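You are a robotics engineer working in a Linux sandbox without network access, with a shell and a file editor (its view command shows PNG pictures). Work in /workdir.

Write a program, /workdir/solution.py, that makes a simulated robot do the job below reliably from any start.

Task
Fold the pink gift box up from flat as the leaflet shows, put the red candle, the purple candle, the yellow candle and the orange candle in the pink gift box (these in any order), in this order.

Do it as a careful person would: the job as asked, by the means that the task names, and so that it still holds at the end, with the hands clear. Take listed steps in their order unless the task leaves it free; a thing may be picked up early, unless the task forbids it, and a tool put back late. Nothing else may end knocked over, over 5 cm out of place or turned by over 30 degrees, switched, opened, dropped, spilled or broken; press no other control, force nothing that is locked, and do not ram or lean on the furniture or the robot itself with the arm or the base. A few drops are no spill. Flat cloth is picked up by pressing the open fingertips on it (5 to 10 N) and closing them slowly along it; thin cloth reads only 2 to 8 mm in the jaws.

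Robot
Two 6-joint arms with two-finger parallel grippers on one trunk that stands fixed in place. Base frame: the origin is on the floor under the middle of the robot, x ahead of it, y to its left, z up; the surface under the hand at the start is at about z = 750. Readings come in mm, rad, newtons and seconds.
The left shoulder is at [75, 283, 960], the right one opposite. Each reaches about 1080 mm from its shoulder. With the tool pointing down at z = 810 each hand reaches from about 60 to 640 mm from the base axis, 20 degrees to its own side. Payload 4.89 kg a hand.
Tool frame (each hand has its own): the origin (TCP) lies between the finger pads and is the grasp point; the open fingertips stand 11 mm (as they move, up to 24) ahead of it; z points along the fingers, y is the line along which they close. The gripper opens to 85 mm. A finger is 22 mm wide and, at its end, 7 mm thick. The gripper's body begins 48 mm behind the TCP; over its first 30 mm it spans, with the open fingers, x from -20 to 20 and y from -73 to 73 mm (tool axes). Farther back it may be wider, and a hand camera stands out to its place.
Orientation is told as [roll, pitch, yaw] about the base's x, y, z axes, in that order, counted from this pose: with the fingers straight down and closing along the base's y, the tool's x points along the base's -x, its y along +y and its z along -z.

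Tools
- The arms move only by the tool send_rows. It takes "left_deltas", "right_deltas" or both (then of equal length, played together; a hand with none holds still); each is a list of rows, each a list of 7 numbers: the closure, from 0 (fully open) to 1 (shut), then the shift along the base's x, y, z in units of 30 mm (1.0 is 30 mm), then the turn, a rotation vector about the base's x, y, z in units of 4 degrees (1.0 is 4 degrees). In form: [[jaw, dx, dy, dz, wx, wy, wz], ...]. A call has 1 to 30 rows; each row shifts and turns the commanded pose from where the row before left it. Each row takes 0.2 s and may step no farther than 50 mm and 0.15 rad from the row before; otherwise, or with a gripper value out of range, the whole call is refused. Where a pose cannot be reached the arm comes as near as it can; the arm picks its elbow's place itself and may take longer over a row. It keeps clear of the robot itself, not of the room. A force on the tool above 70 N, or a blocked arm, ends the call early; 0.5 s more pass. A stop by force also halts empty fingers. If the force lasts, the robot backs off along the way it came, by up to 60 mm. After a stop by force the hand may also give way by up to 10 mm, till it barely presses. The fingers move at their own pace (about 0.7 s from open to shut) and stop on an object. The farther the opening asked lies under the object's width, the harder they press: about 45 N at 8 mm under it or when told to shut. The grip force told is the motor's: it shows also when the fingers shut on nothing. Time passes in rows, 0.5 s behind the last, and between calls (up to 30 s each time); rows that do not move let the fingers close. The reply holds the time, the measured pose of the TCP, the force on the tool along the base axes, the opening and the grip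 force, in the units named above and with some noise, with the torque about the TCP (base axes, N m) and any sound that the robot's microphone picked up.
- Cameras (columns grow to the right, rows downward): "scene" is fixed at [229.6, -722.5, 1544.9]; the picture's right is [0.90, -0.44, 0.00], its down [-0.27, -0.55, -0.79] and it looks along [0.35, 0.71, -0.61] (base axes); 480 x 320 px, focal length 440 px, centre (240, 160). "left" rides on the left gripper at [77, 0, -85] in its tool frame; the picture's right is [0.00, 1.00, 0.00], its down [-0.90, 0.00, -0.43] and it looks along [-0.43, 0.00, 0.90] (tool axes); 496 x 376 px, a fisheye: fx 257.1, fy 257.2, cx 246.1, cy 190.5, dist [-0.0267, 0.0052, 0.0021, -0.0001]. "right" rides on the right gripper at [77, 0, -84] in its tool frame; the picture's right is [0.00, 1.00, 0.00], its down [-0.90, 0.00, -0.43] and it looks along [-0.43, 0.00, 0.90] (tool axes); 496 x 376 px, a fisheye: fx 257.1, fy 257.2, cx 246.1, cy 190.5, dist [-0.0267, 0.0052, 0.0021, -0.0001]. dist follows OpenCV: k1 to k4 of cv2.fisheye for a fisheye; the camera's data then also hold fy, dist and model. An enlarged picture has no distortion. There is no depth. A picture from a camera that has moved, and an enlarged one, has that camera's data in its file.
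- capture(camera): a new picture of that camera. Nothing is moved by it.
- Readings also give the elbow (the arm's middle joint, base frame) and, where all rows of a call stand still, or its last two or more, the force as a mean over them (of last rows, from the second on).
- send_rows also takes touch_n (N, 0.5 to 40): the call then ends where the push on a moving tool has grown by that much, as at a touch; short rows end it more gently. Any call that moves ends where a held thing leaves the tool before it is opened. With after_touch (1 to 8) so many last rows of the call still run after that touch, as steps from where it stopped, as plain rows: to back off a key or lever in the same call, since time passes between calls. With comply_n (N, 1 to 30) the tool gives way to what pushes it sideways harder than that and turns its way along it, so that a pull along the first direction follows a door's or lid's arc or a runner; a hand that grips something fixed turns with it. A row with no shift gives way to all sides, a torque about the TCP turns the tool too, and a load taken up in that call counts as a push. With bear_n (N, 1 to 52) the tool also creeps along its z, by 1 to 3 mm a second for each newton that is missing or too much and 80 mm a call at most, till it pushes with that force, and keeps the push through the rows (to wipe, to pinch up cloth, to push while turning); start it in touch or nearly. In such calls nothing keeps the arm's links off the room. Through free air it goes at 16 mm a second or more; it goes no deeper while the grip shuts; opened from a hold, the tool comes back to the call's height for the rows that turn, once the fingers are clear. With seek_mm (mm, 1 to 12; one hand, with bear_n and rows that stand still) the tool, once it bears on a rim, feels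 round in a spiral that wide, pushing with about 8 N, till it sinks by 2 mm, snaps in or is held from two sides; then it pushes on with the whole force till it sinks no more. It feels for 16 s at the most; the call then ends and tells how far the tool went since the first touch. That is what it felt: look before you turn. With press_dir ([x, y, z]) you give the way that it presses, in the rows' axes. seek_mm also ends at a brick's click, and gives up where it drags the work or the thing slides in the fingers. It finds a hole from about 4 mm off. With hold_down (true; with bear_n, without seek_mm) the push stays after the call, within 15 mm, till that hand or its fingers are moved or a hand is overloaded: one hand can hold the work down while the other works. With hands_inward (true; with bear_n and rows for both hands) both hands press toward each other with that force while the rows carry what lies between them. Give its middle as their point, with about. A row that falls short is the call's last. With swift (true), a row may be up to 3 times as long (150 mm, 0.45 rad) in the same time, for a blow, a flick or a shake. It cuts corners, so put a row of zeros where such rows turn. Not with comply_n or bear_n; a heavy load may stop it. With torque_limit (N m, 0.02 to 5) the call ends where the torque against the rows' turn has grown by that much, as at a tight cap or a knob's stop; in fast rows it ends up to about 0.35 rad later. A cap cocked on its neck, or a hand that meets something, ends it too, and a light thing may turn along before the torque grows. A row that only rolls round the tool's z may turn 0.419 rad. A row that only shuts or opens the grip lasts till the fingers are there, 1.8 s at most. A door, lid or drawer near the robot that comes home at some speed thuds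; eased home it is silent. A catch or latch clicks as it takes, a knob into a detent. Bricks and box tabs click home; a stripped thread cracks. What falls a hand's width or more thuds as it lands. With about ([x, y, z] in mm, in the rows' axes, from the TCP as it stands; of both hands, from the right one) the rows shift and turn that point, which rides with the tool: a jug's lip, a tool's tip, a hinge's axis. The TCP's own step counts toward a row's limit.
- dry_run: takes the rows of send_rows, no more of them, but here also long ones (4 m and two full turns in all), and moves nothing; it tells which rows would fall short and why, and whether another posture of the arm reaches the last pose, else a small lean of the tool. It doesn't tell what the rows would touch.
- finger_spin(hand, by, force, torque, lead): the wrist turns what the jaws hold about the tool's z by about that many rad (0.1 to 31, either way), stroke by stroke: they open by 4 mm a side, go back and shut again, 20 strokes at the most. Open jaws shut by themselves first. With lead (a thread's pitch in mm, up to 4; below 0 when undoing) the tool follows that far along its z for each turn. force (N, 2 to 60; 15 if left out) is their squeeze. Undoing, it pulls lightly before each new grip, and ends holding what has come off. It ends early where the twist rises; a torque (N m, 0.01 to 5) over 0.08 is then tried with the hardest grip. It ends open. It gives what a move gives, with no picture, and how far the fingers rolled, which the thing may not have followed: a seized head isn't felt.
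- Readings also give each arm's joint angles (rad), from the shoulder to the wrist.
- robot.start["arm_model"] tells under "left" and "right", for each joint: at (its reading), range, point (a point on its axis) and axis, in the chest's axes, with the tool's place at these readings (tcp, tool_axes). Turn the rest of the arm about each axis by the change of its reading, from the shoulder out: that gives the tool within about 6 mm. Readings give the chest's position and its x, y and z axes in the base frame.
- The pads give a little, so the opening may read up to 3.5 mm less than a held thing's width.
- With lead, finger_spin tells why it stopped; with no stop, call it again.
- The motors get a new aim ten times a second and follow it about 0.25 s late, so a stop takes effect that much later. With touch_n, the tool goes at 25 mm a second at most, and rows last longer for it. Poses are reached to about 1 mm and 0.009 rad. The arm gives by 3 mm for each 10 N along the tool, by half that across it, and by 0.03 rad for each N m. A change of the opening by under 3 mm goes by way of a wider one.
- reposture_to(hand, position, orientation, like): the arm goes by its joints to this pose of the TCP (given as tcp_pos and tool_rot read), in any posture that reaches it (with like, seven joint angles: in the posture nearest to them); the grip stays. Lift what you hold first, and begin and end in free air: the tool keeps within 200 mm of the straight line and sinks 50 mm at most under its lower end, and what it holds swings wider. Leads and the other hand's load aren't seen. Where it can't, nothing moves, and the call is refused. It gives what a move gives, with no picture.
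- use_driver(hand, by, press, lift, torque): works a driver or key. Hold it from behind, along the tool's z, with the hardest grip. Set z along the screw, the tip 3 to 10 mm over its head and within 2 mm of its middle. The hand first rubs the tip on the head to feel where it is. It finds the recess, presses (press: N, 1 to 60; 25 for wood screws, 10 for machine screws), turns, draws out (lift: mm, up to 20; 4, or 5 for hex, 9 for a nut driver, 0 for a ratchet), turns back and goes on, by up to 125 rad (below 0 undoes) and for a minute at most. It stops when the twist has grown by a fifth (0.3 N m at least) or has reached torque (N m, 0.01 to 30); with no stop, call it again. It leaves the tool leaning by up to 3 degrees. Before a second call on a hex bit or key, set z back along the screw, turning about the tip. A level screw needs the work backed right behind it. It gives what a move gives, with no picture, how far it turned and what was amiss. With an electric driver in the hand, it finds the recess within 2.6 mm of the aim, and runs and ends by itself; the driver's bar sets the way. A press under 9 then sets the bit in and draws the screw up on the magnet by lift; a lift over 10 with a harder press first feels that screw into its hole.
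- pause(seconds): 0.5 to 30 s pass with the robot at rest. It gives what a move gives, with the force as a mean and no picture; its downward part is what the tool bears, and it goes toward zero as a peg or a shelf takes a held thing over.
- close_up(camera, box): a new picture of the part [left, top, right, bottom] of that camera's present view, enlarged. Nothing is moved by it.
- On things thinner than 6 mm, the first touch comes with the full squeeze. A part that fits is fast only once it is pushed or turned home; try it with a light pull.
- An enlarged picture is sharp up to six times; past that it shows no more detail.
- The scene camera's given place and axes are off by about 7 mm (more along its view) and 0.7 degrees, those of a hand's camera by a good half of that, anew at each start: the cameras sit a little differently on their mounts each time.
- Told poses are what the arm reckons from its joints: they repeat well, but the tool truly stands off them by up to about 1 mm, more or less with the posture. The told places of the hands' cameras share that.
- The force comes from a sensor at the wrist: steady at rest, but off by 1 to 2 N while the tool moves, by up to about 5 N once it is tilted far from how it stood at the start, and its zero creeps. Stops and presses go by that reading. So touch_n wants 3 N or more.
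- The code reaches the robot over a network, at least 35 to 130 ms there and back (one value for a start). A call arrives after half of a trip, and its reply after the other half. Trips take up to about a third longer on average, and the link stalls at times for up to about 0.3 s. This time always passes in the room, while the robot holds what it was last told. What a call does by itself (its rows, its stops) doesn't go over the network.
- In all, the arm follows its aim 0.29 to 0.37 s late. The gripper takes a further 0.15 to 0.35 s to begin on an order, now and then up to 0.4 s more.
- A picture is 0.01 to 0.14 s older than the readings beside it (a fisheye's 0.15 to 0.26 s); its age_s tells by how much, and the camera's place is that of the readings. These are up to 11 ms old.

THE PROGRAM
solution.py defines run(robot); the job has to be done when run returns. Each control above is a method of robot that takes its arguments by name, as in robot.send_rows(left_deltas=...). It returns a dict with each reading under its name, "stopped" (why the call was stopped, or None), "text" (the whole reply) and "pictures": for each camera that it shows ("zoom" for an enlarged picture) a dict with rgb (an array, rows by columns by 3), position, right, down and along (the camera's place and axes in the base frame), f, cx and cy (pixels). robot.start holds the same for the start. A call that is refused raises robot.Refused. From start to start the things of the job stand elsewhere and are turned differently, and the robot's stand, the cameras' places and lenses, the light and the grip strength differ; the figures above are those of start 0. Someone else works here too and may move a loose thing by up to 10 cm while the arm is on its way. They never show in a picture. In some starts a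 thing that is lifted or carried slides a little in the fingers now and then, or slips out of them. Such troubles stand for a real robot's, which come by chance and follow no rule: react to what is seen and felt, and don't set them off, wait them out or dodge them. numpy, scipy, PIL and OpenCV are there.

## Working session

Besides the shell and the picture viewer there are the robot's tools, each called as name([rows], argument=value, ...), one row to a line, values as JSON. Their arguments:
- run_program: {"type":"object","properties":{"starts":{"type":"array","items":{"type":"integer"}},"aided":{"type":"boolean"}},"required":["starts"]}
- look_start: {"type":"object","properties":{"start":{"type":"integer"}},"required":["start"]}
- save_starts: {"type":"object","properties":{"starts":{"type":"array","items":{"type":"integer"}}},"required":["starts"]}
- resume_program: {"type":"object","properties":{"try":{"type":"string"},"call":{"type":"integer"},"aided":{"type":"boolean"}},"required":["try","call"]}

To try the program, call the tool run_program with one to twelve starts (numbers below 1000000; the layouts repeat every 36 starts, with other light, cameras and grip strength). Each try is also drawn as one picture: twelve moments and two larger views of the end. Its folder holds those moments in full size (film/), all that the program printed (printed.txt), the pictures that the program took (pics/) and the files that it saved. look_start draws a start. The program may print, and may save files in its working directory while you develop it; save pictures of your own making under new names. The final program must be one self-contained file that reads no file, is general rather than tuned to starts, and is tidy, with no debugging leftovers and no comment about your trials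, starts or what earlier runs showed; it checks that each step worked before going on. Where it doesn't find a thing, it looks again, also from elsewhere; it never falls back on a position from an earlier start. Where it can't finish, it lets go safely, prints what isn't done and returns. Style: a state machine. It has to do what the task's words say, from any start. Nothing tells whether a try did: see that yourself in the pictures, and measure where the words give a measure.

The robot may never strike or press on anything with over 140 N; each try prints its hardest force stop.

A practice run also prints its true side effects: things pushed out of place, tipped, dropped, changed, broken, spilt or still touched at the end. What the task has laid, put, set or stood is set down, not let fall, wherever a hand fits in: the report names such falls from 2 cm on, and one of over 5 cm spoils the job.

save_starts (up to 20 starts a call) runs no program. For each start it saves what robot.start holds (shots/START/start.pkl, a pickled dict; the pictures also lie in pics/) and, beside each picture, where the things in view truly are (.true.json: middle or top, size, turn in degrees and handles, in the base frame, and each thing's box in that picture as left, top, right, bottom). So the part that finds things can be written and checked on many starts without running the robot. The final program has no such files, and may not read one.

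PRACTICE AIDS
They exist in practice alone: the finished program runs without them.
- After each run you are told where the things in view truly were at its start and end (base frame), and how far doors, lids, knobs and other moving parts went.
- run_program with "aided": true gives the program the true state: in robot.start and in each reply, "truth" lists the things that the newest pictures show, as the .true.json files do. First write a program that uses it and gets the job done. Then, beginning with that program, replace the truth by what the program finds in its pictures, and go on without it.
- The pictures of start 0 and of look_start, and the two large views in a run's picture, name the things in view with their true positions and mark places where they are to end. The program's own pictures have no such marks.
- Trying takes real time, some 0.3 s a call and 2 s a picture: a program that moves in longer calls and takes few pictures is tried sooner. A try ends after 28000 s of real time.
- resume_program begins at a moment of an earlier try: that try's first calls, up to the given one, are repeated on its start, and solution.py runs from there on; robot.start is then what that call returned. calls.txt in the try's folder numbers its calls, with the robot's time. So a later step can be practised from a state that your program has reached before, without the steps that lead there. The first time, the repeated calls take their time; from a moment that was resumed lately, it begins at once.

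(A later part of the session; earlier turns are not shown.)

run_program(starts=[59,60,61,62,63,64,65,66,67,68,71,91], aided=true)

```text
start 59: the program ran to its end; ended at 466 s after 177 calls; force stops 1, the hardest at 74 N; side effects: none; picture: runs/054_start59/film.png
truly, at the start (base frame, mm): pink gift box middle [696.0, -357.0, 751.0], turned -64.0 degrees; red candle middle [815.0, -91.0, 769.0], turned -81.0 degrees; pink gift box inside top [700.0, -356.0, 753.0], turned -64.0 degrees; purple candle middle [966.0, -111.0, 769.0], turned 79.0 degrees; yellow candle middle [483.0, -374.0, 769.0], turned -118.0 degrees; orange candle middle [553.0, -557.0, 769.0], turned -147.0 degrees; pink gift box front wall middle [612.0, -398.0, 751.0], turned to 0.0 degrees (shut 90.0, open 0.0); pink gift box right front ear middle [667.0, -509.0, 751.0], turned to 0.0 degrees (shut 90.0, open 0.0); green t-shirt middle [379.0, -695.0, 781.0], its own corners (two of the hem, then the upper outer ends) [[335.0, -699.0, 752.0], [384.0, -666.0, 751.0], [416.0, -612.0, 751.0], [370.0, -755.0, 751.0]], the middle of its top edge [438.0, -664.0, 769.0], 20% lying open; pink gift box left inner wall middle [617.0, -191.0, 751.0], turned to 0.0 degrees (shut 90.0, open 0.0); pink gift box left front ear middle [560.0, -285.0, 751.0], turned to 0.0 degrees (shut 90.0, open 0.0); pink gift box left wall top middle [629.0, -218.0, 751.0], turned to 0.0 degrees (shut 90.0, open 0.0); pink gift box right outer wall middle [750.0, -470.0, 751.0], turned to 0.0 degrees (shut 90.0, open 0.0); pink gift box right wall top middle [763.0, -497.0, 751.0], turned to 0.0 degrees (shut 90.0, open 0.0); pink gift box left outer wall middle [642.0, -245.0, 751.0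], turned to 0.0 degrees (shut 90.0, open 0.0); pink gift box left back ear middle [725.0, -206.0, 751.0], turned to 0.0 degrees (shut 90.0, open 0.0)
truly, at the end (base frame, mm): pink gift box middle [693.0, -353.0, 751.0], turned -64.0 degrees; red candle middle [815.0, -91.0, 769.0], turned -81.0 degrees; pink gift box inside top [696.0, -351.0, 753.0], turned -64.0 degrees; purple candle middle [966.0, -111.0, 769.0], turned 79.0 degrees; yellow candle middle [483.0, -374.0, 769.0], turned -118.0 degrees; orange candle middle [553.0, -557.0, 769.0], turned -147.0 degrees; green t-shirt middle [379.0, -695.0, 781.0], its own corners (two of the hem, then the upper outer ends) [[335.0, -699.0, 752.0], [384.0, -666.0, 751.0], [416.0, -612.0, 751.0], [370.0, -755.0, 751.0]], the middle of its top edge [438.0, -664.0, 769.0], 20% lying open
truly, parts that move: pink gift box front wall turns from 90 (shut) to 0 (open) degrees: 0 at the start, 0 to 151.1 on the way, 81.5 at the end; pink gift box right front ear turns from 90 (shut) to 0 (open) degrees: 0 at the start, -45.8 to 142.5 on the way, 88.4 at the end; pink gift box left inner wall turns from 90 (shut) to 0 (open) degrees: 0 at the start, 0 to 0 on the way, -0 at the end; pink gift box left front ear turns from 90 (shut) to 0 (open) degrees: 0 at the start, -45.8 to 0 on the way, -21.9 at the end; pink gift box left wall top turns from 90 (shut) to 0 (open) degrees: 0 at the start, 0 to 0 on the way, -0 at the end; pink gift box right outer wall turns from 90 (shut) to 0 (open) degrees: 0 at the start, 0 to 76.5 on the way, 12 at the end; pink gift box right wall top turns from 90 (shut) to 0 (open) degrees: 0 at the start, -0.1 to 120.7 on the way, 105.2 at the end; pink gift box left outer wall turns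 from 90 (shut) to 0 (open) degrees: 0 at the start, 0 to 0.1 on the way, 0.1 at the end
the tabs of an end wall do not click into their slots
not done: the box is not folded; the red candle is not in the box; the purple candle is not in the box; the yellow candle is not in the box; the orange candle is not in the box
t 465.7 real 1125

start 60: the program ran to its end; ended at 678 s after 274 calls; force stops 0; side effects: none; picture: runs/054_start60/film.png
truly, at the start (base frame, mm): pink gift box middle [676.0, -371.0, 751.0], turned 33.0 degrees; red candle middle [842.0, -135.0, 769.0], turned 104.0 degrees; pink gift box inside top [674.0, -368.0, 753.0], turned 33.0 degrees; purple candle middle [917.0, -197.0, 769.0], turned -61.0 degrees; yellow candle middle [423.0, -588.0, 769.0], turned 124.0 degrees; orange candle middle [553.0, -600.0, 769.0], turned 54.0 degrees; pink gift box left inner wall middle [521.0, -471.0, 751.0], turned to 0.0 degrees (shut 90.0, open 0.0); pink gift box left wall top middle [546.0, -455.0, 751.0], turned to 0.0 degrees (shut 90.0, open 0.0); pink gift box left front ear middle [621.0, -516.0, 751.0], turned to 0.0 degrees (shut 90.0, open 0.0); pink gift box left outer wall middle [571.0, -439.0, 751.0], turned to 0.0 degrees (shut 90.0, open 0.0); green t-shirt middle [344.0, -801.0, 781.0], its own corners (two of the hem, then the upper outer ends) [[299.0, -805.0, 752.0], [348.0, -772.0, 751.0], [381.0, -718.0, 751.0], [335.0, -861.0, 751.0]], the middle of its top edge [403.0, -770.0, 769.0], 20% lying open; pink gift box right back ear middle [732.0, -227.0, 751.0], turned to 0.0 degrees (shut 90.0, open 0.0); pink gift box back wall middle [626.0, -293.0, 751.0], turned to 0.0 degrees (shut 90.0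, open 0.0); pink gift box left back ear middle [522.0, -361.0, 751.0], turned to 0.0 degrees (shut 90.0, open 0.0); pink gift box front wall middle [727.0, -449.0, 751.0], turned to 0.0 degrees (shut 90.0, open 0.0); pink gift box right outer wall middle [782.0, -304.0, 751.0], turned to 0.0 degrees (shut 90.0, open 0.0)
truly, at the end (base frame, mm): pink gift box middle [676.0, -355.0, 751.0], turned 4.0 degrees; red candle middle [680.0, -390.0, 772.0], turned -46.0 degrees; pink gift box inside top [676.0, -351.0, 753.0], turned 4.0 degrees; purple candle middle [732.0, -350.0, 772.0], turned -76.0 degrees; yellow candle middle [622.0, -359.0, 772.0], turned 168.0 degrees; orange candle middle [674.0, -322.0, 772.0], turned 147.0 degrees; green t-shirt middle [344.0, -801.0, 781.0], its own corners (two of the hem, then the upper outer ends) [[299.0, -805.0, 752.0], [348.0, -772.0, 751.0], [381.0, -718.0, 751.0], [335.0, -861.0, 751.0]], the middle of its top edge [403.0, -770.0, 769.0], 20% lying open; pink gift box left front ear middle [584.0, -400.0, 779.0], turned to 89.5 degrees (shut 90.0, open 0.0); pink gift box left wall top middle [581.0, -361.0, 805.0], turned to 89.4 degrees (shut 90.0, open 0.0)
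truly, parts that move: pink gift box left inner wall turns from 90 (shut) to 0 (open) degrees: 0 at the start, -0.6 to 108.4 on the way, 89.8 at the end; pink gift box left wall top turns from 90 (shut) to 0 (open) degrees: 0 at the start, 0 to 98.2 on the way, 89.4 at the end; pink gift box left front ear turns from 90 (shut) to 0 (open) degrees: 0 at the start, -27.9 to 141.2 on the way, 89.5 at the end; pink gift box left outer wall turns from 90 (shut) to 0 (open) degrees: 0 at the start, 0 to 89.9 on the way, 89.4 at the end; pink gift box right back ear turns from 90 (shut) to 0 (open) degrees: 0 at the start, -40.5 to 144.9 on the way, 89.6 at the end; pink gift box back wall turns from 90 (shut) to 0 (open) degrees: 0 at the start, 0 to 149.7 on the way, 89.3 at the end; pink gift box left back ear turns from 90 (shut) to 0 (open) degrees: 0 at the start, -40.5 to 141.9 on the way, 89.6 at the end; pink gift box front wall turns from 90 (shut) to 0 (open) degrees: 0 at the start, 0 to 146.7 on the way, 86.1 at the end
setback in pack: the orange candle is gone
done
t 678.2 real 1414

start 61: the program ran to its end; ended at 636 s after 256 calls; force stops 0; side effects: none; picture: runs/054_start61/film.png
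truly, at the start (base frame, mm): pink gift box middle [681.0, -402.0, 751.0], turned -86.0 degrees; red candle middle [893.0, -191.0, 769.0], turned 31.0 degrees; pink gift box inside top [685.0, -402.0, 753.0], turned -86.0 degrees; purple candle middle [992.0, -352.0, 769.0], turned 55.0 degrees; yellow candle middle [429.0, -519.0, 769.0], turned -170.0 degrees; orange candle middle [503.0, -604.0, 769.0], turned 140.0 degrees; pink gift box right front ear middle [597.0, -533.0, 751.0], turned to 0.0 degrees (shut 90.0, open 0.0); pink gift box front wall middle [588.0, -409.0, 751.0], turned to 0.0 degrees (shut 90.0, open 0.0); pink gift box right outer wall middle [689.0, -527.0, 751.0], turned to 0.0 degrees (shut 90.0, open 0.0); pink gift box right wall top middle [691.0, -557.0, 751.0], turned to 0.0 degrees (shut 90.0, open 0.0); pink gift box right inner wall middle [693.0, -586.0, 751.0], turned to 0.0 degrees (shut 90.0, open 0.0); pink gift box left front ear middle [581.0, -284.0, 751.0], turned to 0.0 degrees (shut 90.0, open 0.0); pink gift box left inner wall middle [669.0, -219.0, 751.0], turned to 0.0 degrees (shut 90.0, open 0.0); green t-shirt middle [344.0, -801.0, 781.0], its own corners (two of the hem, then the upper outer ends) [[299.0, -805.0, 752.0], [348.0, -772.0, 751.0], [381.0, -718.0, 751.0], [335.0, -861.0, 751.0]], the middle of its top edge [403.0, -770.0, 769.0], 20% lying open; pink gift box left outer wall middle [672.0, -278.0, 751.0], turned to 0.0 degrees (shut 90.0, open 0.0); pink gift box right back ear middle [780.0, -521.0, 751.0], turned to 0.0 degrees (shut 90.0, open 0.0)
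truly, at the end (base frame, mm): pink gift box middle [672.0, -389.0, 751.0], turned -176.0 degrees; red candle middle [617.0, -395.0, 772.0], turned 0.0 degrees; pink gift box inside top [673.0, -393.0, 753.0], turned -176.0 degrees; purple candle middle [727.0, -385.0, 772.0], turned 55.0 degrees; yellow candle middle [670.0, -357.0, 772.0], turned -80.0 degrees; orange candle middle [674.0, -424.0, 772.0], turned 95.0 degrees; green t-shirt middle [344.0, -801.0, 781.0], its own corners (two of the hem, then the upper outer ends) [[299.0, -805.0, 752.0], [348.0, -772.0, 751.0], [381.0, -718.0, 751.0], [335.0, -861.0, 751.0]], the middle of its top edge [403.0, -770.0, 769.0], 20% lying open; pink gift box right back ear middle [580.0, -434.0, 779.0], turned to 89.5 degrees (shut 90.0, open 0.0); pink gift box right wall top middle [577.0, -395.0, 804.0], turned to 92.7 degrees (shut 90.0, open 0.0); pink gift box right outer wall middle [574.0, -396.0, 778.0], turned to 89.5 degrees (shut 90.0, open 0.0); pink gift box right inner wall middle [581.0, -395.0, 778.0], turned to 86.5 degrees (shut 90.0, open 0.0); pink gift box right front ear middle [575.0, -359.0, 777.0], turned to 89.6 degrees (shut 90.0, open 0.0)
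truly, parts that move: pink gift box right front ear turns from 90 (shut) to 0 (open) degrees: 0 at the start, -53.6 to 143.5 on the way, 89.6 at the end; pink gift box front wall turns from 90 (shut) to 0 (open) degrees: 0 at the start, 0 to 153.2 on the way, 89.9 at the end; pink gift box right outer wall turns from 90 (shut) to 0 (open) degrees: 0 at the start, 0 to 90.3 on the way, 89.5 at the end; pink gift box right wall top turns from 90 (shut) to 0 (open) degrees: 0 at the start, 0 to 98.9 on the way, 92.7 at the end; pink gift box right inner wall turns from 90 (shut) to 0 (open) degrees: 0 at the start, 0 to 107.9 on the way, 86.5 at the end; pink gift box left front ear turns from 90 (shut) to 0 (open) degrees: 0 at the start, -53.6 to 147.2 on the way, 89.6 at the end; pink gift box left inner wall turns from 90 (shut) to 0 (open) degrees: 0 at the start, 0 to 108.9 on the way, 88 at the end; pink gift box left outer wall turns from 90 (shut) to 0 (open) degrees: 0 at the start, 0 to 90 on the way, 89.4 at the end
done
t 636.0 real 1438

start 62: the program ran to its end; ended at 3255 s after 1184 calls; force stops 1, the hardest at 76 N; side effects: none; picture: runs/054_start62/film.png
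truly, at the start (base frame, mm): pink gift box middle [798.0, -347.0, 751.0], turned 98.0 degrees; red candle middle [836.0, -84.0, 769.0], turned 93.0 degrees; pink gift box inside top [794.0, -347.0, 753.0], turned 98.0 degrees; purple candle middle [952.0, -96.0, 769.0], turned 148.0 degrees; yellow candle middle [472.0, -493.0, 769.0], turned -108.0 degrees; orange candle middle [559.0, -538.0, 769.0], turned 117.0 degrees; green t-shirt middle [379.0, -695.0, 781.0], its own corners (two of the hem, then the upper outer ends) [[335.0, -699.0, 752.0], [384.0, -666.0, 751.0], [416.0, -612.0, 751.0], [370.0, -755.0, 751.0]], the middle of its top edge [438.0, -664.0, 769.0], 20% lying open; pink gift box right back ear middle [689.0, -237.0, 751.0], turned to 0.0 degrees (shut 90.0, open 0.0); pink gift box right inner wall middle [771.0, -165.0, 751.0], turned to 0.0 degrees (shut 90.0, open 0.0); pink gift box right wall top middle [776.0, -194.0, 751.0], turned to 0.0 degrees (shut 90.0, open 0.0); pink gift box right outer wall middle [780.0, -223.0, 751.0], turned to 0.0 degrees (shut 90.0, open 0.0); pink gift box left back ear middle [726.0, -483.0, 751.0], turned to 0.0 degrees (shut 90.0, open 0.0); cream ribbon reel middle [769.0, -755.0, 760.0], turned -135.0 degrees; pink gift box back wall middle [706.0, -360.0, 751.0], turned to 0.0 degrees (shut 90.0, open 0.0); pink gift box right front ear middle [871.0, -210.0, 751.0], turned to 0.0 degrees (shut 90.0, open 0.0); pink gift box left inner wall middle [825.0, -529.0, 751.0], turned to 0.0 degrees (shut 90.0, open 0.0)
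truly, at the end (base frame, mm): pink gift box middle [715.0, -258.0, 751.0], turned -89.0 degrees; red candle middle [836.0, -84.0, 769.0], turned 93.0 degrees; pink gift box inside top [719.0, -258.0, 753.0], turned -89.0 degrees; purple candle middle [952.0, -96.0, 769.0], turned 148.0 degrees; yellow candle middle [472.0, -493.0, 769.0], turned -108.0 degrees; orange candle middle [559.0, -538.0, 769.0], turned 117.0 degrees; green t-shirt middle [379.0, -695.0, 781.0], its own corners (two of the hem, then the upper outer ends) [[335.0, -699.0, 752.0], [384.0, -666.0, 751.0], [416.0, -612.0, 751.0], [370.0, -755.0, 751.0]], the middle of its top edge [438.0, -664.0, 769.0], 20% lying open
truly, parts that move: pink gift box right back ear turns from 90 (shut) to 0 (open) degrees: 0 at the start, -48.3 to 144.1 on the way, 84 at the end; pink gift box right inner wall turns from 90 (shut) to 0 (open) degrees: 0 at the start, 0 to 27.4 on the way, 11.1 at the end; pink gift box right wall top turns from 90 (shut) to 0 (open) degrees: 0 at the start, 0 to 87.6 on the way, 45.7 at the end; pink gift box right outer wall turns from 90 (shut) to 0 (open) degrees: 0 at the start, 0 to 68.8 on the way, 32.7 at the end; pink gift box left back ear turns from 90 (shut) to 0 (open) degrees: 0 at the start, -48.3 to 141.8 on the way, 89.6 at the end; pink gift box back wall turns from 90 (shut) to 0 (open) degrees: 0 at the start, 0 to 151.8 on the way, 88.9 at the end; pink gift box right front ear turns from 90 (shut) to 0 (open) degrees: 0 at the start, -27.9 to 143.9 on the way, 83.6 at the end; pink gift box left inner wall turns from 90 (shut) to 0 (open) degrees: 0 at the start, 0 to 109.3 on the way, 91.1 at the end
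setback in fold_flap: left hand: stopped in row 9 (right hand): the held thing left the tool; the commanded pose is now the measured one
not done: the box is not folded; the red candle is not in the box; the purple candle is not in the box; the yellow candle is not in the box; the orange candle is not in the box
t 3254.5 real 5334

start 63: the program ran to its end; ended at 670 s after 270 calls; force stops 0; side effects: none; picture: runs/054_start63/film.png
truly, at the start (base frame, mm): pink gift box middle [571.0, 190.0, 751.0], turned -72.0 degrees; red candle middle [514.0, 501.0, 769.0], turned 22.0 degrees; pink gift box inside top [575.0, 191.0, 753.0], turned -72.0 degrees; purple candle middle [711.0, 501.0, 769.0], turned -162.0 degrees; yellow candle middle [774.0, -22.0, 769.0], turned 139.0 degrees; orange candle middle [548.0, -42.0, 769.0], turned 134.0 degrees; pink gift box left inner wall middle [515.0, 365.0, 751.0], turned to 0.0 degrees (shut 90.0, open 0.0); pink gift box left wall top middle [524.0, 337.0, 751.0], turned to 0.0 degrees (shut 90.0, open 0.0); pink gift box left outer wall middle [533.0, 309.0, 751.0], turned to 0.0 degrees (shut 90.0, open 0.0); pink gift box left front ear middle [446.0, 280.0, 751.0], turned to 0.0 degrees (shut 90.0, open 0.0); pink gift box right inner wall middle [628.0, 14.0, 751.0], turned to 0.0 degrees (shut 90.0, open 0.0); pink gift box right front ear middle [522.0, 43.0, 751.0], turned to 0.0 degrees (shut 90.0, open 0.0); pink gift box left back ear middle [621.0, 336.0, 751.0], turned to 0.0 degrees (shut 90.0, open 0.0); pink gift box right wall top middle [619.0, 42.0, 751.0], turned to 0.0 degrees (shut 90.0, open 0.0); pink gift box right outer wall middle [610.0, 71.0, 751.0],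 turned to 0.0 degrees (shut 90.0, open 0.0); green t-shirt middle [659.0, -274.0, 781.0], its own corners (two of the hem, then the upper outer ends) [[631.0, -308.0, 752.0], [642.0, -250.0, 751.0], [627.0, -188.0, 751.0], [696.0, -322.0, 751.0]], the middle of its top edge [679.0, -210.0, 769.0], 20% lying open
truly, at the end (base frame, mm): pink gift box middle [581.0, 194.0, 751.0], turned -3.0 degrees; red candle middle [638.0, 192.0, 772.0], turned 119.0 degrees; pink gift box inside top [581.0, 198.0, 753.0], turned -3.0 degrees; purple candle middle [525.0, 198.0, 772.0], turned -117.0 degrees; yellow candle middle [579.0, 159.0, 772.0], turned 93.0 degrees; orange candle middle [582.0, 226.0, 772.0], turned 112.0 degrees; pink gift box left wall top middle [486.0, 198.0, 805.0], turned to 88.8 degrees (shut 90.0, open 0.0); pink gift box left outer wall middle [482.0, 198.0, 778.0], turned to 89.4 degrees (shut 90.0, open 0.0); pink gift box left inner wall middle [489.0, 198.0, 779.0], turned to 90.4 degrees (shut 90.0, open 0.0); pink gift box back wall middle [584.0, 262.0, 778.0], turned to 86.5 degrees (shut 90.0, open 0.0); pink gift box front wall middle [578.0, 127.0, 778.0], turned to 89.5 degrees (shut 90.0, open 0.0); pink gift box right wall top middle [676.0, 189.0, 805.0], turned to 87.4 degrees (shut 90.0, open 0.0); pink gift box right inner wall middle [672.0, 189.0, 779.0], turned to 91.8 degrees (shut 90.0, open 0.0); pink gift box right outer wall middle [679.0, 189.0, 778.0], turned to 89.4 degrees (shut 90.0, open 0.0)
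truly, parts that move: pink gift box left inner wall turns from 90 (shut) to 0 (open) degrees: 0 at the start, 0 to 109.1 on the way, 90.4 at the end; pink gift box left wall top turns from 90 (shut) to 0 (open) degrees: 0 at the start, 0 to 98.4 on the way, 88.8 at the end; pink gift box left outer wall turns from 90 (shut) to 0 (open) degrees: 0 at the start, 0 to 90.5 on the way, 89.4 at the end; pink gift box left front ear turns from 90 (shut) to 0 (open) degrees: 0 at the start, -47.7 to 142.6 on the way, 89.6 at the end; pink gift box right inner wall turns from 90 (shut) to 0 (open) degrees: 0 at the start, 0 to 108.7 on the way, 91.8 at the end; pink gift box right front ear turns from 90 (shut) to 0 (open) degrees: 0 at the start, -47.7 to 144.6 on the way, 89.6 at the end; pink gift box left back ear turns from 90 (shut) to 0 (open) degrees: 0 at the start, -27.9 to 141.4 on the way, 89.5 at the end; pink gift box right wall top turns from 90 (shut) to 0 (open) degrees: 0 at the start, 0 to 98.1 on the way, 87.4 at the end
done
t 669.6 real 1381

start 64: the program ran to its end; ended at 765 s after 293 calls; force stops 0; side effects: none; picture: runs/054_start64/film.png
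truly, at the start (base frame, mm): pink gift box middle [674.0, 322.0, 751.0], turned 158.0 degrees; red candle middle [569.0, 517.0, 769.0], turned 111.0 degrees; pink gift box inside top [673.0, 319.0, 753.0], turned 158.0 degrees; purple candle middle [770.0, 515.0, 769.0], turned -39.0 degrees; yellow candle middle [870.0, -37.0, 769.0], turned 136.0 degrees; orange candle middle [610.0, 32.0, 769.0], turned -19.0 degrees; pink gift box right inner wall middle [504.0, 391.0, 751.0], turned to 0.0 degrees (shut 90.0, open 0.0); green t-shirt middle [710.0, -274.0, 781.0], its own corners (two of the hem, then the upper outer ends) [[681.0, -308.0, 752.0], [692.0, -250.0, 751.0], [677.0, -188.0, 751.0], [746.0, -322.0, 751.0]], the middle of its top edge [729.0, -210.0, 769.0], 20% lying open; pink gift box right wall top middle [531.0, 380.0, 751.0], turned to 0.0 degrees (shut 90.0, open 0.0); pink gift box right outer wall middle [558.0, 369.0, 751.0], turned to 0.0 degrees (shut 90.0, open 0.0); pink gift box right back ear middle [525.0, 284.0, 751.0], turned to 0.0 degrees (shut 90.0, open 0.0); pink gift box right front ear middle [593.0, 454.0, 751.0], turned to 0.0 degrees (shut 90.0, open 0.0); pink gift box back wall middle [640.0, 236.0, 751.0], turned to 0.0 degrees (shut 90.0, open 0.0); pink gift box left back ear middle [756.0, 191.0, 751.0], turned to 0.0 degrees (shut 90.0, open 0.0); pink gift box front wall middle [709.0, 409.0, 751.0], turned to 0.0 degrees (shut 90.0, open 0.0)
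truly, at the end (base frame, mm): pink gift box middle [654.0, 275.0, 751.0], turned 39.0 degrees; red candle middle [633.0, 301.0, 772.0], turned 96.0 degrees; pink gift box inside top [652.0, 279.0, 753.0], turned 39.0 degrees; purple candle middle [697.0, 313.0, 772.0], turned -69.0 degrees; yellow candle middle [606.0, 239.0, 772.0], turned 166.0 degrees; orange candle middle [673.0, 252.0, 772.0], turned -19.0 degrees; pink gift box left wall top middle [580.0, 216.0, 804.0], turned to 92.0 degrees (shut 90.0, open 0.0); pink gift box left outer wall middle [577.0, 214.0, 778.0], turned to 89.4 degrees (shut 90.0, open 0.0); pink gift box left inner wall middle [583.0, 218.0, 778.0], turned to 87.2 degrees (shut 90.0, open 0.0); pink gift box back wall middle [612.0, 328.0, 778.0], turned to 89.3 degrees (shut 90.0, open 0.0)
truly, parts that move: pink gift box right inner wall turns from 90 (shut) to 0 (open) degrees: 0 at the start, 0 to 107.7 on the way, 91.7 at the end; pink gift box right wall top turns from 90 (shut) to 0 (open) degrees: 0 at the start, 0 to 98.3 on the way, 87.5 at the end; pink gift box right outer wall turns from 90 (shut) to 0 (open) degrees: 0 at the start, 0 to 89.9 on the way, 89.4 at the end; pink gift box right back ear turns from 90 (shut) to 0 (open) degrees: 0 at the start, -43 to 146.4 on the way, 89.6 at the end; pink gift box right front ear turns from 90 (shut) to 0 (open) degrees: 0 at the start, -37.2 to 142.9 on the way, 89.5 at the end; pink gift box back wall turns from 90 (shut) to 0 (open) degrees: 0 at the start, 0 to 150.4 on the way, 89.3 at the end; pink gift box left back ear turns from 90 (shut) to 0 (open) degrees: 0 at the start, -43 to 144.3 on the way, 89.6 at the end; pink gift box front wall turns from 90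 (shut) to 0 (open) degrees: 0 at the start, 0 to 149 on the way, 86 at the end
done
t 765.2 real 1556

start 65: the program ran to its end; ended at 654 s after 266 calls; force stops 0; side effects: none; picture: runs/054_start65/film.png
truly, at the start (base frame, mm): pink gift box middle [766.0, -413.0, 751.0], turned -108.0 degrees; red candle middle [840.0, -95.0, 769.0], turned -104.0 degrees; pink gift box inside top [769.0, -414.0, 753.0], turned -108.0 degrees; purple candle middle [1018.0, -234.0, 769.0], turned -5.0 degrees; yellow candle middle [531.0, -480.0, 769.0], turned 60.0 degrees; orange candle middle [653.0, -631.0, 769.0], turned -137.0 degrees; green t-shirt middle [379.0, -695.0, 781.0], its own corners (two of the hem, then the upper outer ends) [[335.0, -699.0, 752.0], [384.0, -666.0, 751.0], [416.0, -612.0, 751.0], [370.0, -755.0, 751.0]], the middle of its top edge [438.0, -664.0, 769.0], 20% lying open; pink gift box left front ear middle [717.0, -266.0, 751.0], turned to 0.0 degrees (shut 90.0, open 0.0); pink gift box right front ear middle [640.0, -503.0, 751.0], turned to 0.0 degrees (shut 90.0, open 0.0); pink gift box left inner wall middle [822.0, -237.0, 751.0], turned to 0.0 degrees (shut 90.0, open 0.0); pink gift box left wall top middle [813.0, -265.0, 751.0], turned to 0.0 degrees (shut 90.0, open 0.0); pink gift box right inner wall middle [709.0, -588.0, 751.0], turned to 0.0 degrees (shut 90.0, open 0.0); pink gift box left outer wall middle [804.0, -294.0, 751.0], turned to 0.0 degrees (shut 90.0, open 0.0); pink gift box right wall top middle [718.0, -560.0, 751.0], turned to 0.0 degrees (shut 90.0, open 0.0); pink gift box right outer wall middle [727.0, -532.0, 751.0], turned to 0.0 degrees (shut 90.0, open 0.0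); pink gift box front wall middle [677.0, -384.0, 751.0], turned to 0.0 degrees (shut 90.0, open 0.0)
truly, at the end (base frame, mm): pink gift box middle [703.0, -312.0, 751.0], turned -178.0 degrees; red candle middle [702.0, -344.0, 772.0], turned -44.0 degrees; pink gift box inside top [703.0, -316.0, 753.0], turned -178.0 degrees; purple candle middle [758.0, -311.0, 772.0], turned -15.0 degrees; yellow candle middle [701.0, -281.0, 772.0], turned 154.0 degrees; orange candle middle [646.0, -315.0, 772.0], turned -107.0 degrees; green t-shirt middle [379.0, -695.0, 781.0], its own corners (two of the hem, then the upper outer ends) [[335.0, -699.0, 752.0], [384.0, -666.0, 751.0], [416.0, -612.0, 751.0], [370.0, -755.0, 751.0]], the middle of its top edge [438.0, -664.0, 769.0], 20% lying open
truly, parts that move: pink gift box left front ear turns from 90 (shut) to 0 (open) degrees: 0 at the start, -40.9 to 144.8 on the way, 89.6 at the end; pink gift box right front ear turns from 90 (shut) to 0 (open) degrees: 0 at the start, -40.9 to 144.3 on the way, 89.6 at the end; pink gift box left inner wall turns from 90 (shut) to 0 (open) degrees: 0 at the start, 0 to 108.3 on the way, 86.8 at the end; pink gift box left wall top turns from 90 (shut) to 0 (open) degrees: 0 at the start, 0 to 98.3 on the way, 92.4 at the end; pink gift box right inner wall turns from 90 (shut) to 0 (open) degrees: 0 at the start, 0 to 108.6 on the way, 90.5 at the end; pink gift box left outer wall turns from 90 (shut) to 0 (open) degrees: 0 at the start, 0 to 90 on the way, 89.5 at the end; pink gift box right wall top turns from 90 (shut) to 0 (open) degrees: 0 at the start, 0 to 98.7 on the way, 88.7 at the end; pink gift box right outer wall turns from 90 (shut) to 0 (open) degrees: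 0 at the start, 0 to 90.5 on the way, 89.4 at the end
done
t 654.4 real 1475

start 66: the program ran to its end; ended at 653 s after 260 calls; force stops 0; side effects: none; picture: runs/054_start66/film.png
truly, at the start (base frame, mm): pink gift box middle [684.0, -412.0, 751.0], turned -142.0 degrees; red candle middle [986.0, -303.0, 769.0], turned -162.0 degrees; pink gift box inside top [687.0, -415.0, 753.0], turned -142.0 degrees; purple candle middle [813.0, -109.0, 769.0], turned 46.0 degrees; yellow candle middle [696.0, -622.0, 769.0], turned -41.0 degrees; orange candle middle [436.0, -439.0, 769.0], turned 95.0 degrees; pink gift box right inner wall middle [538.0, -524.0, 751.0], turned to 0.0 degrees (shut 90.0, open 0.0); pink gift box right wall top middle [562.0, -506.0, 751.0], turned to 0.0 degrees (shut 90.0, open 0.0); pink gift box right front ear middle [530.0, -415.0, 751.0], turned to 0.0 degrees (shut 90.0, open 0.0); pink gift box right outer wall middle [585.0, -488.0, 751.0], turned to 0.0 degrees (shut 90.0, open 0.0); green t-shirt middle [308.0, -766.0, 781.0], its own corners (two of the hem, then the upper outer ends) [[264.0, -770.0, 752.0], [313.0, -737.0, 751.0], [346.0, -683.0, 751.0], [300.0, -826.0, 751.0]], the middle of its top edge [367.0, -734.0, 769.0], 20% lying open; pink gift box right back ear middle [642.0, -561.0, 751.0], turned to 0.0 degrees (shut 90.0, open 0.0); pink gift box front wall middle [628.0, -338.0, 751.0], turned to 0.0 degrees (shut 90.0, open 0.0)
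truly, at the end (base frame, mm): pink gift box middle [678.0, -361.0, 751.0], turned 178.0 degrees; red candle middle [732.0, -365.0, 772.0], turned -177.0 degrees; pink gift box inside top [678.0, -365.0, 753.0], turned 178.0 degrees; purple candle middle [621.0, -362.0, 772.0], turned 46.0 degrees; yellow candle middle [678.0, -396.0, 772.0], turned 49.0 degrees; orange candle middle [679.0, -333.0, 772.0], turned 171.0 degrees; green t-shirt middle [308.0, -766.0, 781.0], its own corners (two of the hem, then the upper outer ends) [[264.0, -770.0, 752.0], [313.0, -737.0, 751.0], [346.0, -683.0, 751.0], [300.0, -826.0, 751.0]], the middle of its top edge [367.0, -734.0, 769.0], 20% lying open; pink gift box right back ear middle [582.0, -396.0, 778.0], turned to 89.5 degrees (shut 90.0, open 0.0); pink gift box right wall top middle [583.0, -358.0, 805.0], turned to 90.4 degrees (shut 90.0, open 0.0)
truly, parts that move: pink gift box right inner wall turns from 90 (shut) to 0 (open) degrees: 0 at the start, 0 to 108.3 on the way, 88.8 at the end; pink gift box right wall top turns from 90 (shut) to 0 (open) degrees: 0 at the start, 0 to 97.9 on the way, 90.4 at the end; pink gift box right front ear turns from 90 (shut) to 0 (open) degrees: 0 at the start, -47.5 to 144.5 on the way, 89.6 at the end; pink gift box right outer wall turns from 90 (shut) to 0 (open) degrees: 0 at the start, 0 to 89.9 on the way, 89.4 at the end; pink gift box right back ear turns from 90 (shut) to 0 (open) degrees: 0 at the start, -40.5 to 141.1 on the way, 89.5 at the end; pink gift box front wall turns from 90 (shut) to 0 (open) degrees: 0 at the start, 0 to 151.6 on the way, 89.1 at the end; pink gift box back wall turns from 90 (shut) to 0 (open) degrees: -0 at the start, -0 to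 149.8 on the way, 87.3 at the end; pink gift box left outer wall turns from 90 (shut) to 0 (open) degrees: 0 at the start, 0 to 89.9 on the way, 89.4 at the end
done
t 652.5 real 1408

start 67: the program ran to its end; ended at 681 s after 266 calls; force stops 0; side effects: none; picture: runs/054_start67/film.png
truly, at the start (base frame, mm): pink gift box middle [463.0, 237.0, 751.0], turned 108.0 degrees; red candle middle [609.0, 416.0, 769.0], turned 117.0 degrees; pink gift box inside top [459.0, 236.0, 753.0], turned 108.0 degrees; purple candle middle [574.0, 550.0, 769.0], turned 75.0 degrees; yellow candle middle [452.0, -77.0, 769.0], turned -95.0 degrees; orange candle middle [574.0, -101.0, 769.0], turned -55.0 degrees; pink gift box right inner wall middle [407.0, 413.0, 751.0], turned to 0.0 degrees (shut 90.0, open 0.0); pink gift box right wall top middle [416.0, 385.0, 751.0], turned to 0.0 degrees (shut 90.0, open 0.0); pink gift box right outer wall middle [425.0, 356.0, 751.0], turned to 0.0 degrees (shut 90.0, open 0.0); pink gift box right back ear middle [338.0, 328.0, 751.0], turned to 0.0 degrees (shut 90.0, open 0.0); pink gift box right front ear middle [512.0, 384.0, 751.0], turned to 0.0 degrees (shut 90.0, open 0.0); pink gift box left inner wall middle [520.0, 62.0, 751.0], turned to 0.0 degrees (shut 90.0, open 0.0); pink gift box left wall top middle [511.0, 90.0, 751.0], turned to 0.0 degrees (shut 90.0, open 0.0); pink gift box back wall middle [375.0, 209.0, 751.0], turned to 0.0 degrees (shut 90.0, open 0.0); pink gift box left outer wall middle [502.0, 118.0, 751.0], turned to 0.0 degrees (shut 90.0, open 0.0); green t-shirt middle [509.0, -274.0, 781.0], its own corners (two of the hem, then the upper outer ends)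 [[481.0, -308.0, 752.0], [492.0, -250.0, 751.0], [477.0, -188.0, 751.0], [546.0, -322.0, 751.0]], the middle of its top edge [529.0, -210.0, 769.0], 20% lying open
truly, at the end (base frame, mm): pink gift box middle [475.0, 248.0, 751.0], turned -72.0 degrees; red candle middle [503.0, 256.0, 772.0], turned 117.0 degrees; pink gift box inside top [479.0, 249.0, 753.0], turned -72.0 degrees; purple candle middle [444.0, 238.0, 772.0], turned 165.0 degrees; yellow candle middle [492.0, 195.0, 772.0], turned -94.0 degrees; orange candle middle [455.0, 300.0, 772.0], turned -70.0 degrees; pink gift box left wall top middle [446.0, 338.0, 805.0], turned to 90.1 degrees (shut 90.0, open 0.0); pink gift box left front ear middle [409.0, 326.0, 779.0], turned to 89.5 degrees (shut 90.0, open 0.0); pink gift box left outer wall middle [445.0, 341.0, 778.0], turned to 89.4 degrees (shut 90.0, open 0.0); pink gift box left inner wall middle [447.0, 335.0, 778.0], turned to 89.1 degrees (shut 90.0, open 0.0); pink gift box front wall middle [410.0, 227.0, 778.0], turned to 86.1 degrees (shut 90.0, open 0.0); pink gift box back wall middle [539.0, 268.0, 778.0], turned to 89.6 degrees (shut 90.0, open 0.0); pink gift box right wall top middle [505.0, 157.0, 805.0], turned to 90.1 degrees (shut 90.0, open 0.0); pink gift box right inner wall middle [504.0, 161.0, 778.0], turned to 89.1 degrees (shut 90.0, open 0.0); pink gift box right front ear middle [468.0, 145.0, 779.0], turned to 89.5 degrees (shut 90.0, open 0.0); pink gift box right outer wall middle [506.0, 154.0, 778.0], turned to 89.4 degrees (shut 90.0, open 0.0)
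truly, parts that move: pink gift box right inner wall turns from 90 (shut) to 0 (open) degrees: 0 at the start, 0 to 109.8 on the way, 89.1 at the end; pink gift box right wall top turns from 90 (shut) to 0 (open) degrees: 0 at the start, 0 to 97.9 on the way, 90.1 at the end; pink gift box right outer wall turns from 90 (shut) to 0 (open) degrees: 0 at the start, 0 to 90.5 on the way, 89.4 at the end; pink gift box right back ear turns from 90 (shut) to 0 (open) degrees: 0 at the start, -48.4 to 143.1 on the way, 89.6 at the end; pink gift box right front ear turns from 90 (shut) to 0 (open) degrees: 0 at the start, -29.7 to 141.4 on the way, 89.5 at the end; pink gift box left inner wall turns from 90 (shut) to 0 (open) degrees: 0 at the start, 0 to 109 on the way, 89.1 at the end; pink gift box left wall top turns from 90 (shut) to 0 (open) degrees: 0 at the start, 0 to 99.2 on the way, 90.1 at the end; pink gift box back wall turns from 90 (shut) to 0 (open) degrees: 0 at the start, 0 to 151.8 on the way, 89.6 at the end
done
t 681.3 real 1553

start 68: the program ran to its end; ended at 677 s after 270 calls; force stops 0; side effects: none; picture: runs/054_start68/film.png
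truly, at the start (base frame, mm): pink gift box middle [746.0, -281.0, 751.0], turned -137.0 degrees; red candle middle [1018.0, -160.0, 769.0], turned 90.0 degrees; pink gift box inside top [749.0, -284.0, 753.0], turned -137.0 degrees; purple candle middle [889.0, -65.0, 769.0], turned -15.0 degrees; yellow candle middle [591.0, -548.0, 769.0], turned -72.0 degrees; orange candle middle [509.0, -506.0, 769.0], turned -147.0 degrees; green t-shirt middle [379.0, -695.0, 781.0], its own corners (two of the hem, then the upper outer ends) [[335.0, -699.0, 752.0], [384.0, -666.0, 751.0], [416.0, -612.0, 751.0], [370.0, -755.0, 751.0]], the middle of its top edge [438.0, -664.0, 769.0], 20% lying open; pink gift box right inner wall middle [610.0, -406.0, 751.0], turned to 0.0 degrees (shut 90.0, open 0.0); pink gift box front wall middle [683.0, -213.0, 751.0], turned to 0.0 degrees (shut 90.0, open 0.0); pink gift box left front ear middle [775.0, -129.0, 751.0], turned to 0.0 degrees (shut 90.0, open 0.0); pink gift box right wall top middle [632.0, -386.0, 751.0], turned to 0.0 degrees (shut 90.0, open 0.0); pink gift box right outer wall middle [654.0, -366.0, 751.0], turned to 0.0 degrees (shut 90.0, open 0.0); pink gift box right front ear middle [592.0, -298.0, 751.0], turned to 0.0 degrees (shut 90.0, open 0.0); pink gift box right back ear middle [717.0, -433.0, 751.0], turned to 0.0 degrees (shut 90.0, open 0.0)
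truly, at the end (base frame, mm): pink gift box middle [706.0, -281.0, 751.0], turned -177.0 degrees; red candle middle [762.0, -279.0, 772.0], turned 75.0 degrees; pink gift box inside top [706.0, -285.0, 753.0], turned -177.0 degrees; purple candle middle [704.0, -252.0, 772.0], turned 48.0 degrees; yellow candle middle [707.0, -312.0, 772.0], turned 18.0 degrees; orange candle middle [650.0, -285.0, 772.0], turned -117.0 degrees; green t-shirt middle [379.0, -695.0, 781.0], its own corners (two of the hem, then the upper outer ends) [[335.0, -699.0, 752.0], [384.0, -666.0, 751.0], [416.0, -612.0, 751.0], [370.0, -755.0, 751.0]], the middle of its top edge [438.0, -664.0, 769.0], 20% lying open
truly, parts that move: pink gift box right inner wall turns from 90 (shut) to 0 (open) degrees: 0 at the start, 0 to 109.4 on the way, 86.3 at the end; pink gift box front wall turns from 90 (shut) to 0 (open) degrees: 0 at the start, 0 to 151.4 on the way, 89.6 at the end; pink gift box left front ear turns from 90 (shut) to 0 (open) degrees: 0 at the start, -46.8 to 145.3 on the way, 89.6 at the end; pink gift box right wall top turns from 90 (shut) to 0 (open) degrees: 0 at the start, 0 to 98 on the way, 92.9 at the end; pink gift box right outer wall turns from 90 (shut) to 0 (open) degrees: 0 at the start, 0 to 90.3 on the way, 89.5 at the end; pink gift box right front ear turns from 90 (shut) to 0 (open) degrees: 0 at the start, -46.8 to 142.1 on the way, 89.6 at the end; pink gift box right back ear turns from 90 (shut) to 0 (open) degrees: 0 at the start, -27.9 to 141.9 on the way, 89.5 at the end; pink gift box back wall turns from 90 (shut) to 0 (open) degrees: -0 at the start, -0 to 146.7 on the way, 87.4 at the end
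done
t 677.4 real 1396

start 71: the program ran to its end; ended at 688 s after 265 calls; force stops 0; side effects: none; picture: runs/054_start71/film.png
truly, at the start (base frame, mm): pink gift box middle [652.0, 252.0, 751.0], turned 52.0 degrees; red candle middle [499.0, 469.0, 769.0], turned -86.0 degrees; pink gift box inside top [648.0, 255.0, 753.0], turned 52.0 degrees; purple candle middle [593.0, 545.0, 769.0], turned -37.0 degrees; yellow candle middle [725.0, 19.0, 769.0], turned 126.0 degrees; orange candle middle [823.0, 54.0, 769.0], turned 83.0 degrees; pink gift box left inner wall middle [539.0, 106.0, 751.0], turned to 0.0 degrees (shut 90.0, open 0.0); pink gift box left wall top middle [557.0, 130.0, 751.0], turned to 0.0 degrees (shut 90.0, open 0.0); pink gift box left front ear middle [648.0, 98.0, 751.0], turned to 0.0 degrees (shut 90.0, open 0.0); pink gift box left outer wall middle [575.0, 153.0, 751.0], turned to 0.0 degrees (shut 90.0, open 0.0); pink gift box back wall middle [578.0, 309.0, 751.0], turned to 0.0 degrees (shut 90.0, open 0.0); pink gift box left back ear middle [503.0, 210.0, 751.0], turned to 0.0 degrees (shut 90.0, open 0.0); pink gift box right back ear middle [655.0, 407.0, 751.0], turned to 0.0 degrees (shut 90.0, open 0.0); pink gift box front wall middle [725.0, 195.0, 751.0], turned to 0.0 degrees (shut 90.0, open 0.0); green t-shirt middle [660.0, -274.0, 781.0], its own corners (two of the hem, then the upper outer ends) [[631.0, -308.0, 752.0], [642.0, -250.0, 751.0], [627.0, -188.0, 751.0], [696.0, -322.0, 751.0]], the middle of its top edge [679.0, -210.0, 769.0], 20% lying open; pink gift box right outer wall middle [728.0, 351.0, 751.0], turned to 0.0 degrees (shut 90.0, open 0.0)
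truly, at the end (base frame, mm): pink gift box middle [649.0, 250.0, 751.0], turned -137.0 degrees; red candle middle [691.0, 292.0, 772.0], turned -56.0 degrees; pink gift box inside top [652.0, 248.0, 753.0], turned -137.0 degrees; purple candle middle [607.0, 213.0, 772.0], turned 82.0 degrees; yellow candle middle [670.0, 229.0, 772.0], turned 121.0 degrees; orange candle middle [628.0, 273.0, 772.0], turned 83.0 degrees; pink gift box right front ear middle [554.0, 213.0, 779.0], turned to 89.5 degrees (shut 90.0, open 0.0); pink gift box right wall top middle [580.0, 185.0, 805.0], turned to 88.4 degrees (shut 90.0, open 0.0); pink gift box right outer wall middle [578.0, 183.0, 778.0], turned to 89.4 degrees (shut 90.0, open 0.0); pink gift box right inner wall middle [583.0, 188.0, 779.0], turned to 90.8 degrees (shut 90.0, open 0.0); pink gift box front wall middle [603.0, 300.0, 778.0], turned to 86.2 degrees (shut 90.0, open 0.0)
truly, parts that move: pink gift box left inner wall turns from 90 (shut) to 0 (open) degrees: 0 at the start, 0 to 108.9 on the way, 90.5 at the end; pink gift box left wall top turns from 90 (shut) to 0 (open) degrees: 0 at the start, 0 to 97.8 on the way, 88.7 at the end; pink gift box left front ear turns from 90 (shut) to 0 (open) degrees: 0 at the start, -32.5 to 142.4 on the way, 89.5 at the end; pink gift box left outer wall turns from 90 (shut) to 0 (open) degrees: 0 at the start, 0 to 89.9 on the way, 89.4 at the end; pink gift box back wall turns from 90 (shut) to 0 (open) degrees: 0 at the start, 0 to 149.1 on the way, 89.2 at the end; pink gift box left back ear turns from 90 (shut) to 0 (open) degrees: 0 at the start, -37.8 to 145.1 on the way, 89.6 at the end; pink gift box right back ear turns from 90 (shut) to 0 (open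) degrees: 0 at the start, -37.8 to 142.4 on the way, 89.6 at the end; pink gift box front wall turns from 90 (shut) to 0 (open) degrees: 0 at the start, 0 to 147.9 on the way, 86.2 at the end
done
t 687.6 real 1454

start 91: the program ran to its end; ended at 688 s after 263 calls; force stops 0; side effects: none; picture: runs/054_start91/film.png
truly, at the start (base frame, mm): pink gift box middle [438.0, 204.0, 751.0], turned 74.0 degrees; red candle middle [400.0, 568.0, 769.0], turned -53.0 degrees; pink gift box inside top [434.0, 205.0, 753.0], turned 74.0 degrees; purple candle middle [499.0, 612.0, 769.0], turned -30.0 degrees; yellow candle middle [560.0, -6.0, 769.0], turned 16.0 degrees; orange candle middle [470.0, 1.0, 769.0], turned 129.0 degrees; pink gift box left front ear middle [493.0, 60.0, 751.0], turned to 0.0 degrees (shut 90.0, open 0.0); pink gift box front wall middle [528.0, 179.0, 751.0], turned to 0.0 degrees (shut 90.0, open 0.0); pink gift box left outer wall middle [404.0, 84.0, 751.0], turned to 0.0 degrees (shut 90.0, open 0.0); pink gift box left wall top middle [396.0, 55.0, 751.0], turned to 0.0 degrees (shut 90.0, open 0.0); pink gift box left inner wall middle [388.0, 27.0, 751.0], turned to 0.0 degrees (shut 90.0, open 0.0); leaflet middle [720.0, 304.0, 883.0], turned -85.0 degrees; cream ribbon reel middle [778.0, 10.0, 760.0], turned -90.0 degrees; pink gift box right inner wall middle [488.0, 382.0, 751.0], turned to 0.0 degrees (shut 90.0, open 0.0); pink gift box right front ear middle [561.0, 299.0, 751.0], turned to 0.0 degrees (shut 90.0, open 0.0); pink gift box right wall top middle [480.0, 353.0, 751.0], turned to 0.0 degrees (shut 90.0, open 0.0)
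truly, at the end (base frame, mm): pink gift box middle [455.0, 203.0, 751.0], turned -66.0 degrees; red candle middle [476.0, 151.0, 772.0], turned -129.0 degrees; pink gift box inside top [459.0, 204.0, 753.0], turned -66.0 degrees; purple candle middle [432.0, 252.0, 772.0], turned -30.0 degrees; yellow candle middle [481.0, 215.0, 772.0], turned 62.0 degrees; orange candle middle [425.0, 190.0, 772.0], turned -171.0 degrees; pink gift box left wall top middle [416.0, 290.0, 805.0], turned to 89.6 degrees (shut 90.0, open 0.0); pink gift box left outer wall middle [415.0, 293.0, 778.0], turned to 89.4 degrees (shut 90.0, open 0.0); pink gift box left inner wall middle [418.0, 286.0, 778.0], turned to 89.6 degrees (shut 90.0, open 0.0); pink gift box left front ear middle [381.0, 274.0, 779.0], turned to 89.5 degrees (shut 90.0, open 0.0); pink gift box back wall middle [516.0, 230.0, 778.0], turned to 89.3 degrees (shut 90.0, open 0.0); pink gift box front wall middle [393.0, 175.0, 778.0], turned to 86.1 degrees (shut 90.0, open 0.0)
truly, parts that move: pink gift box left front ear turns from 90 (shut) to 0 (open) degrees: 0 at the start, -35.9 to 144.1 on the way, 89.5 at the end; pink gift box front wall turns from 90 (shut) to 0 (open) degrees: 0 at the start, 0 to 148.7 on the way, 86.1 at the end; pink gift box left outer wall turns from 90 (shut) to 0 (open) degrees: 0 at the start, 0 to 90.5 on the way, 89.4 at the end; pink gift box left wall top turns from 90 (shut) to 0 (open) degrees: 0 at the start, 0 to 97.9 on the way, 89.6 at the end; pink gift box left inner wall turns from 90 (shut) to 0 (open) degrees: 0 at the start, 0 to 108.7 on the way, 89.6 at the end; pink gift box right inner wall turns from 90 (shut) to 0 (open) degrees: 0 at the start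, 0 to 108.9 on the way, 89.2 at the end; pink gift box right front ear turns from 90 (shut) to 0 (open) degrees: 0 at the start, -35.9 to 140.8 on the way, 89.5 at the end; pink gift box right wall top turns from 90 (shut) to 0 (open) degrees: 0 at the start, 0 to 99.1 on the way, 90.1 at the end
done
t 688.4 real 1411
```

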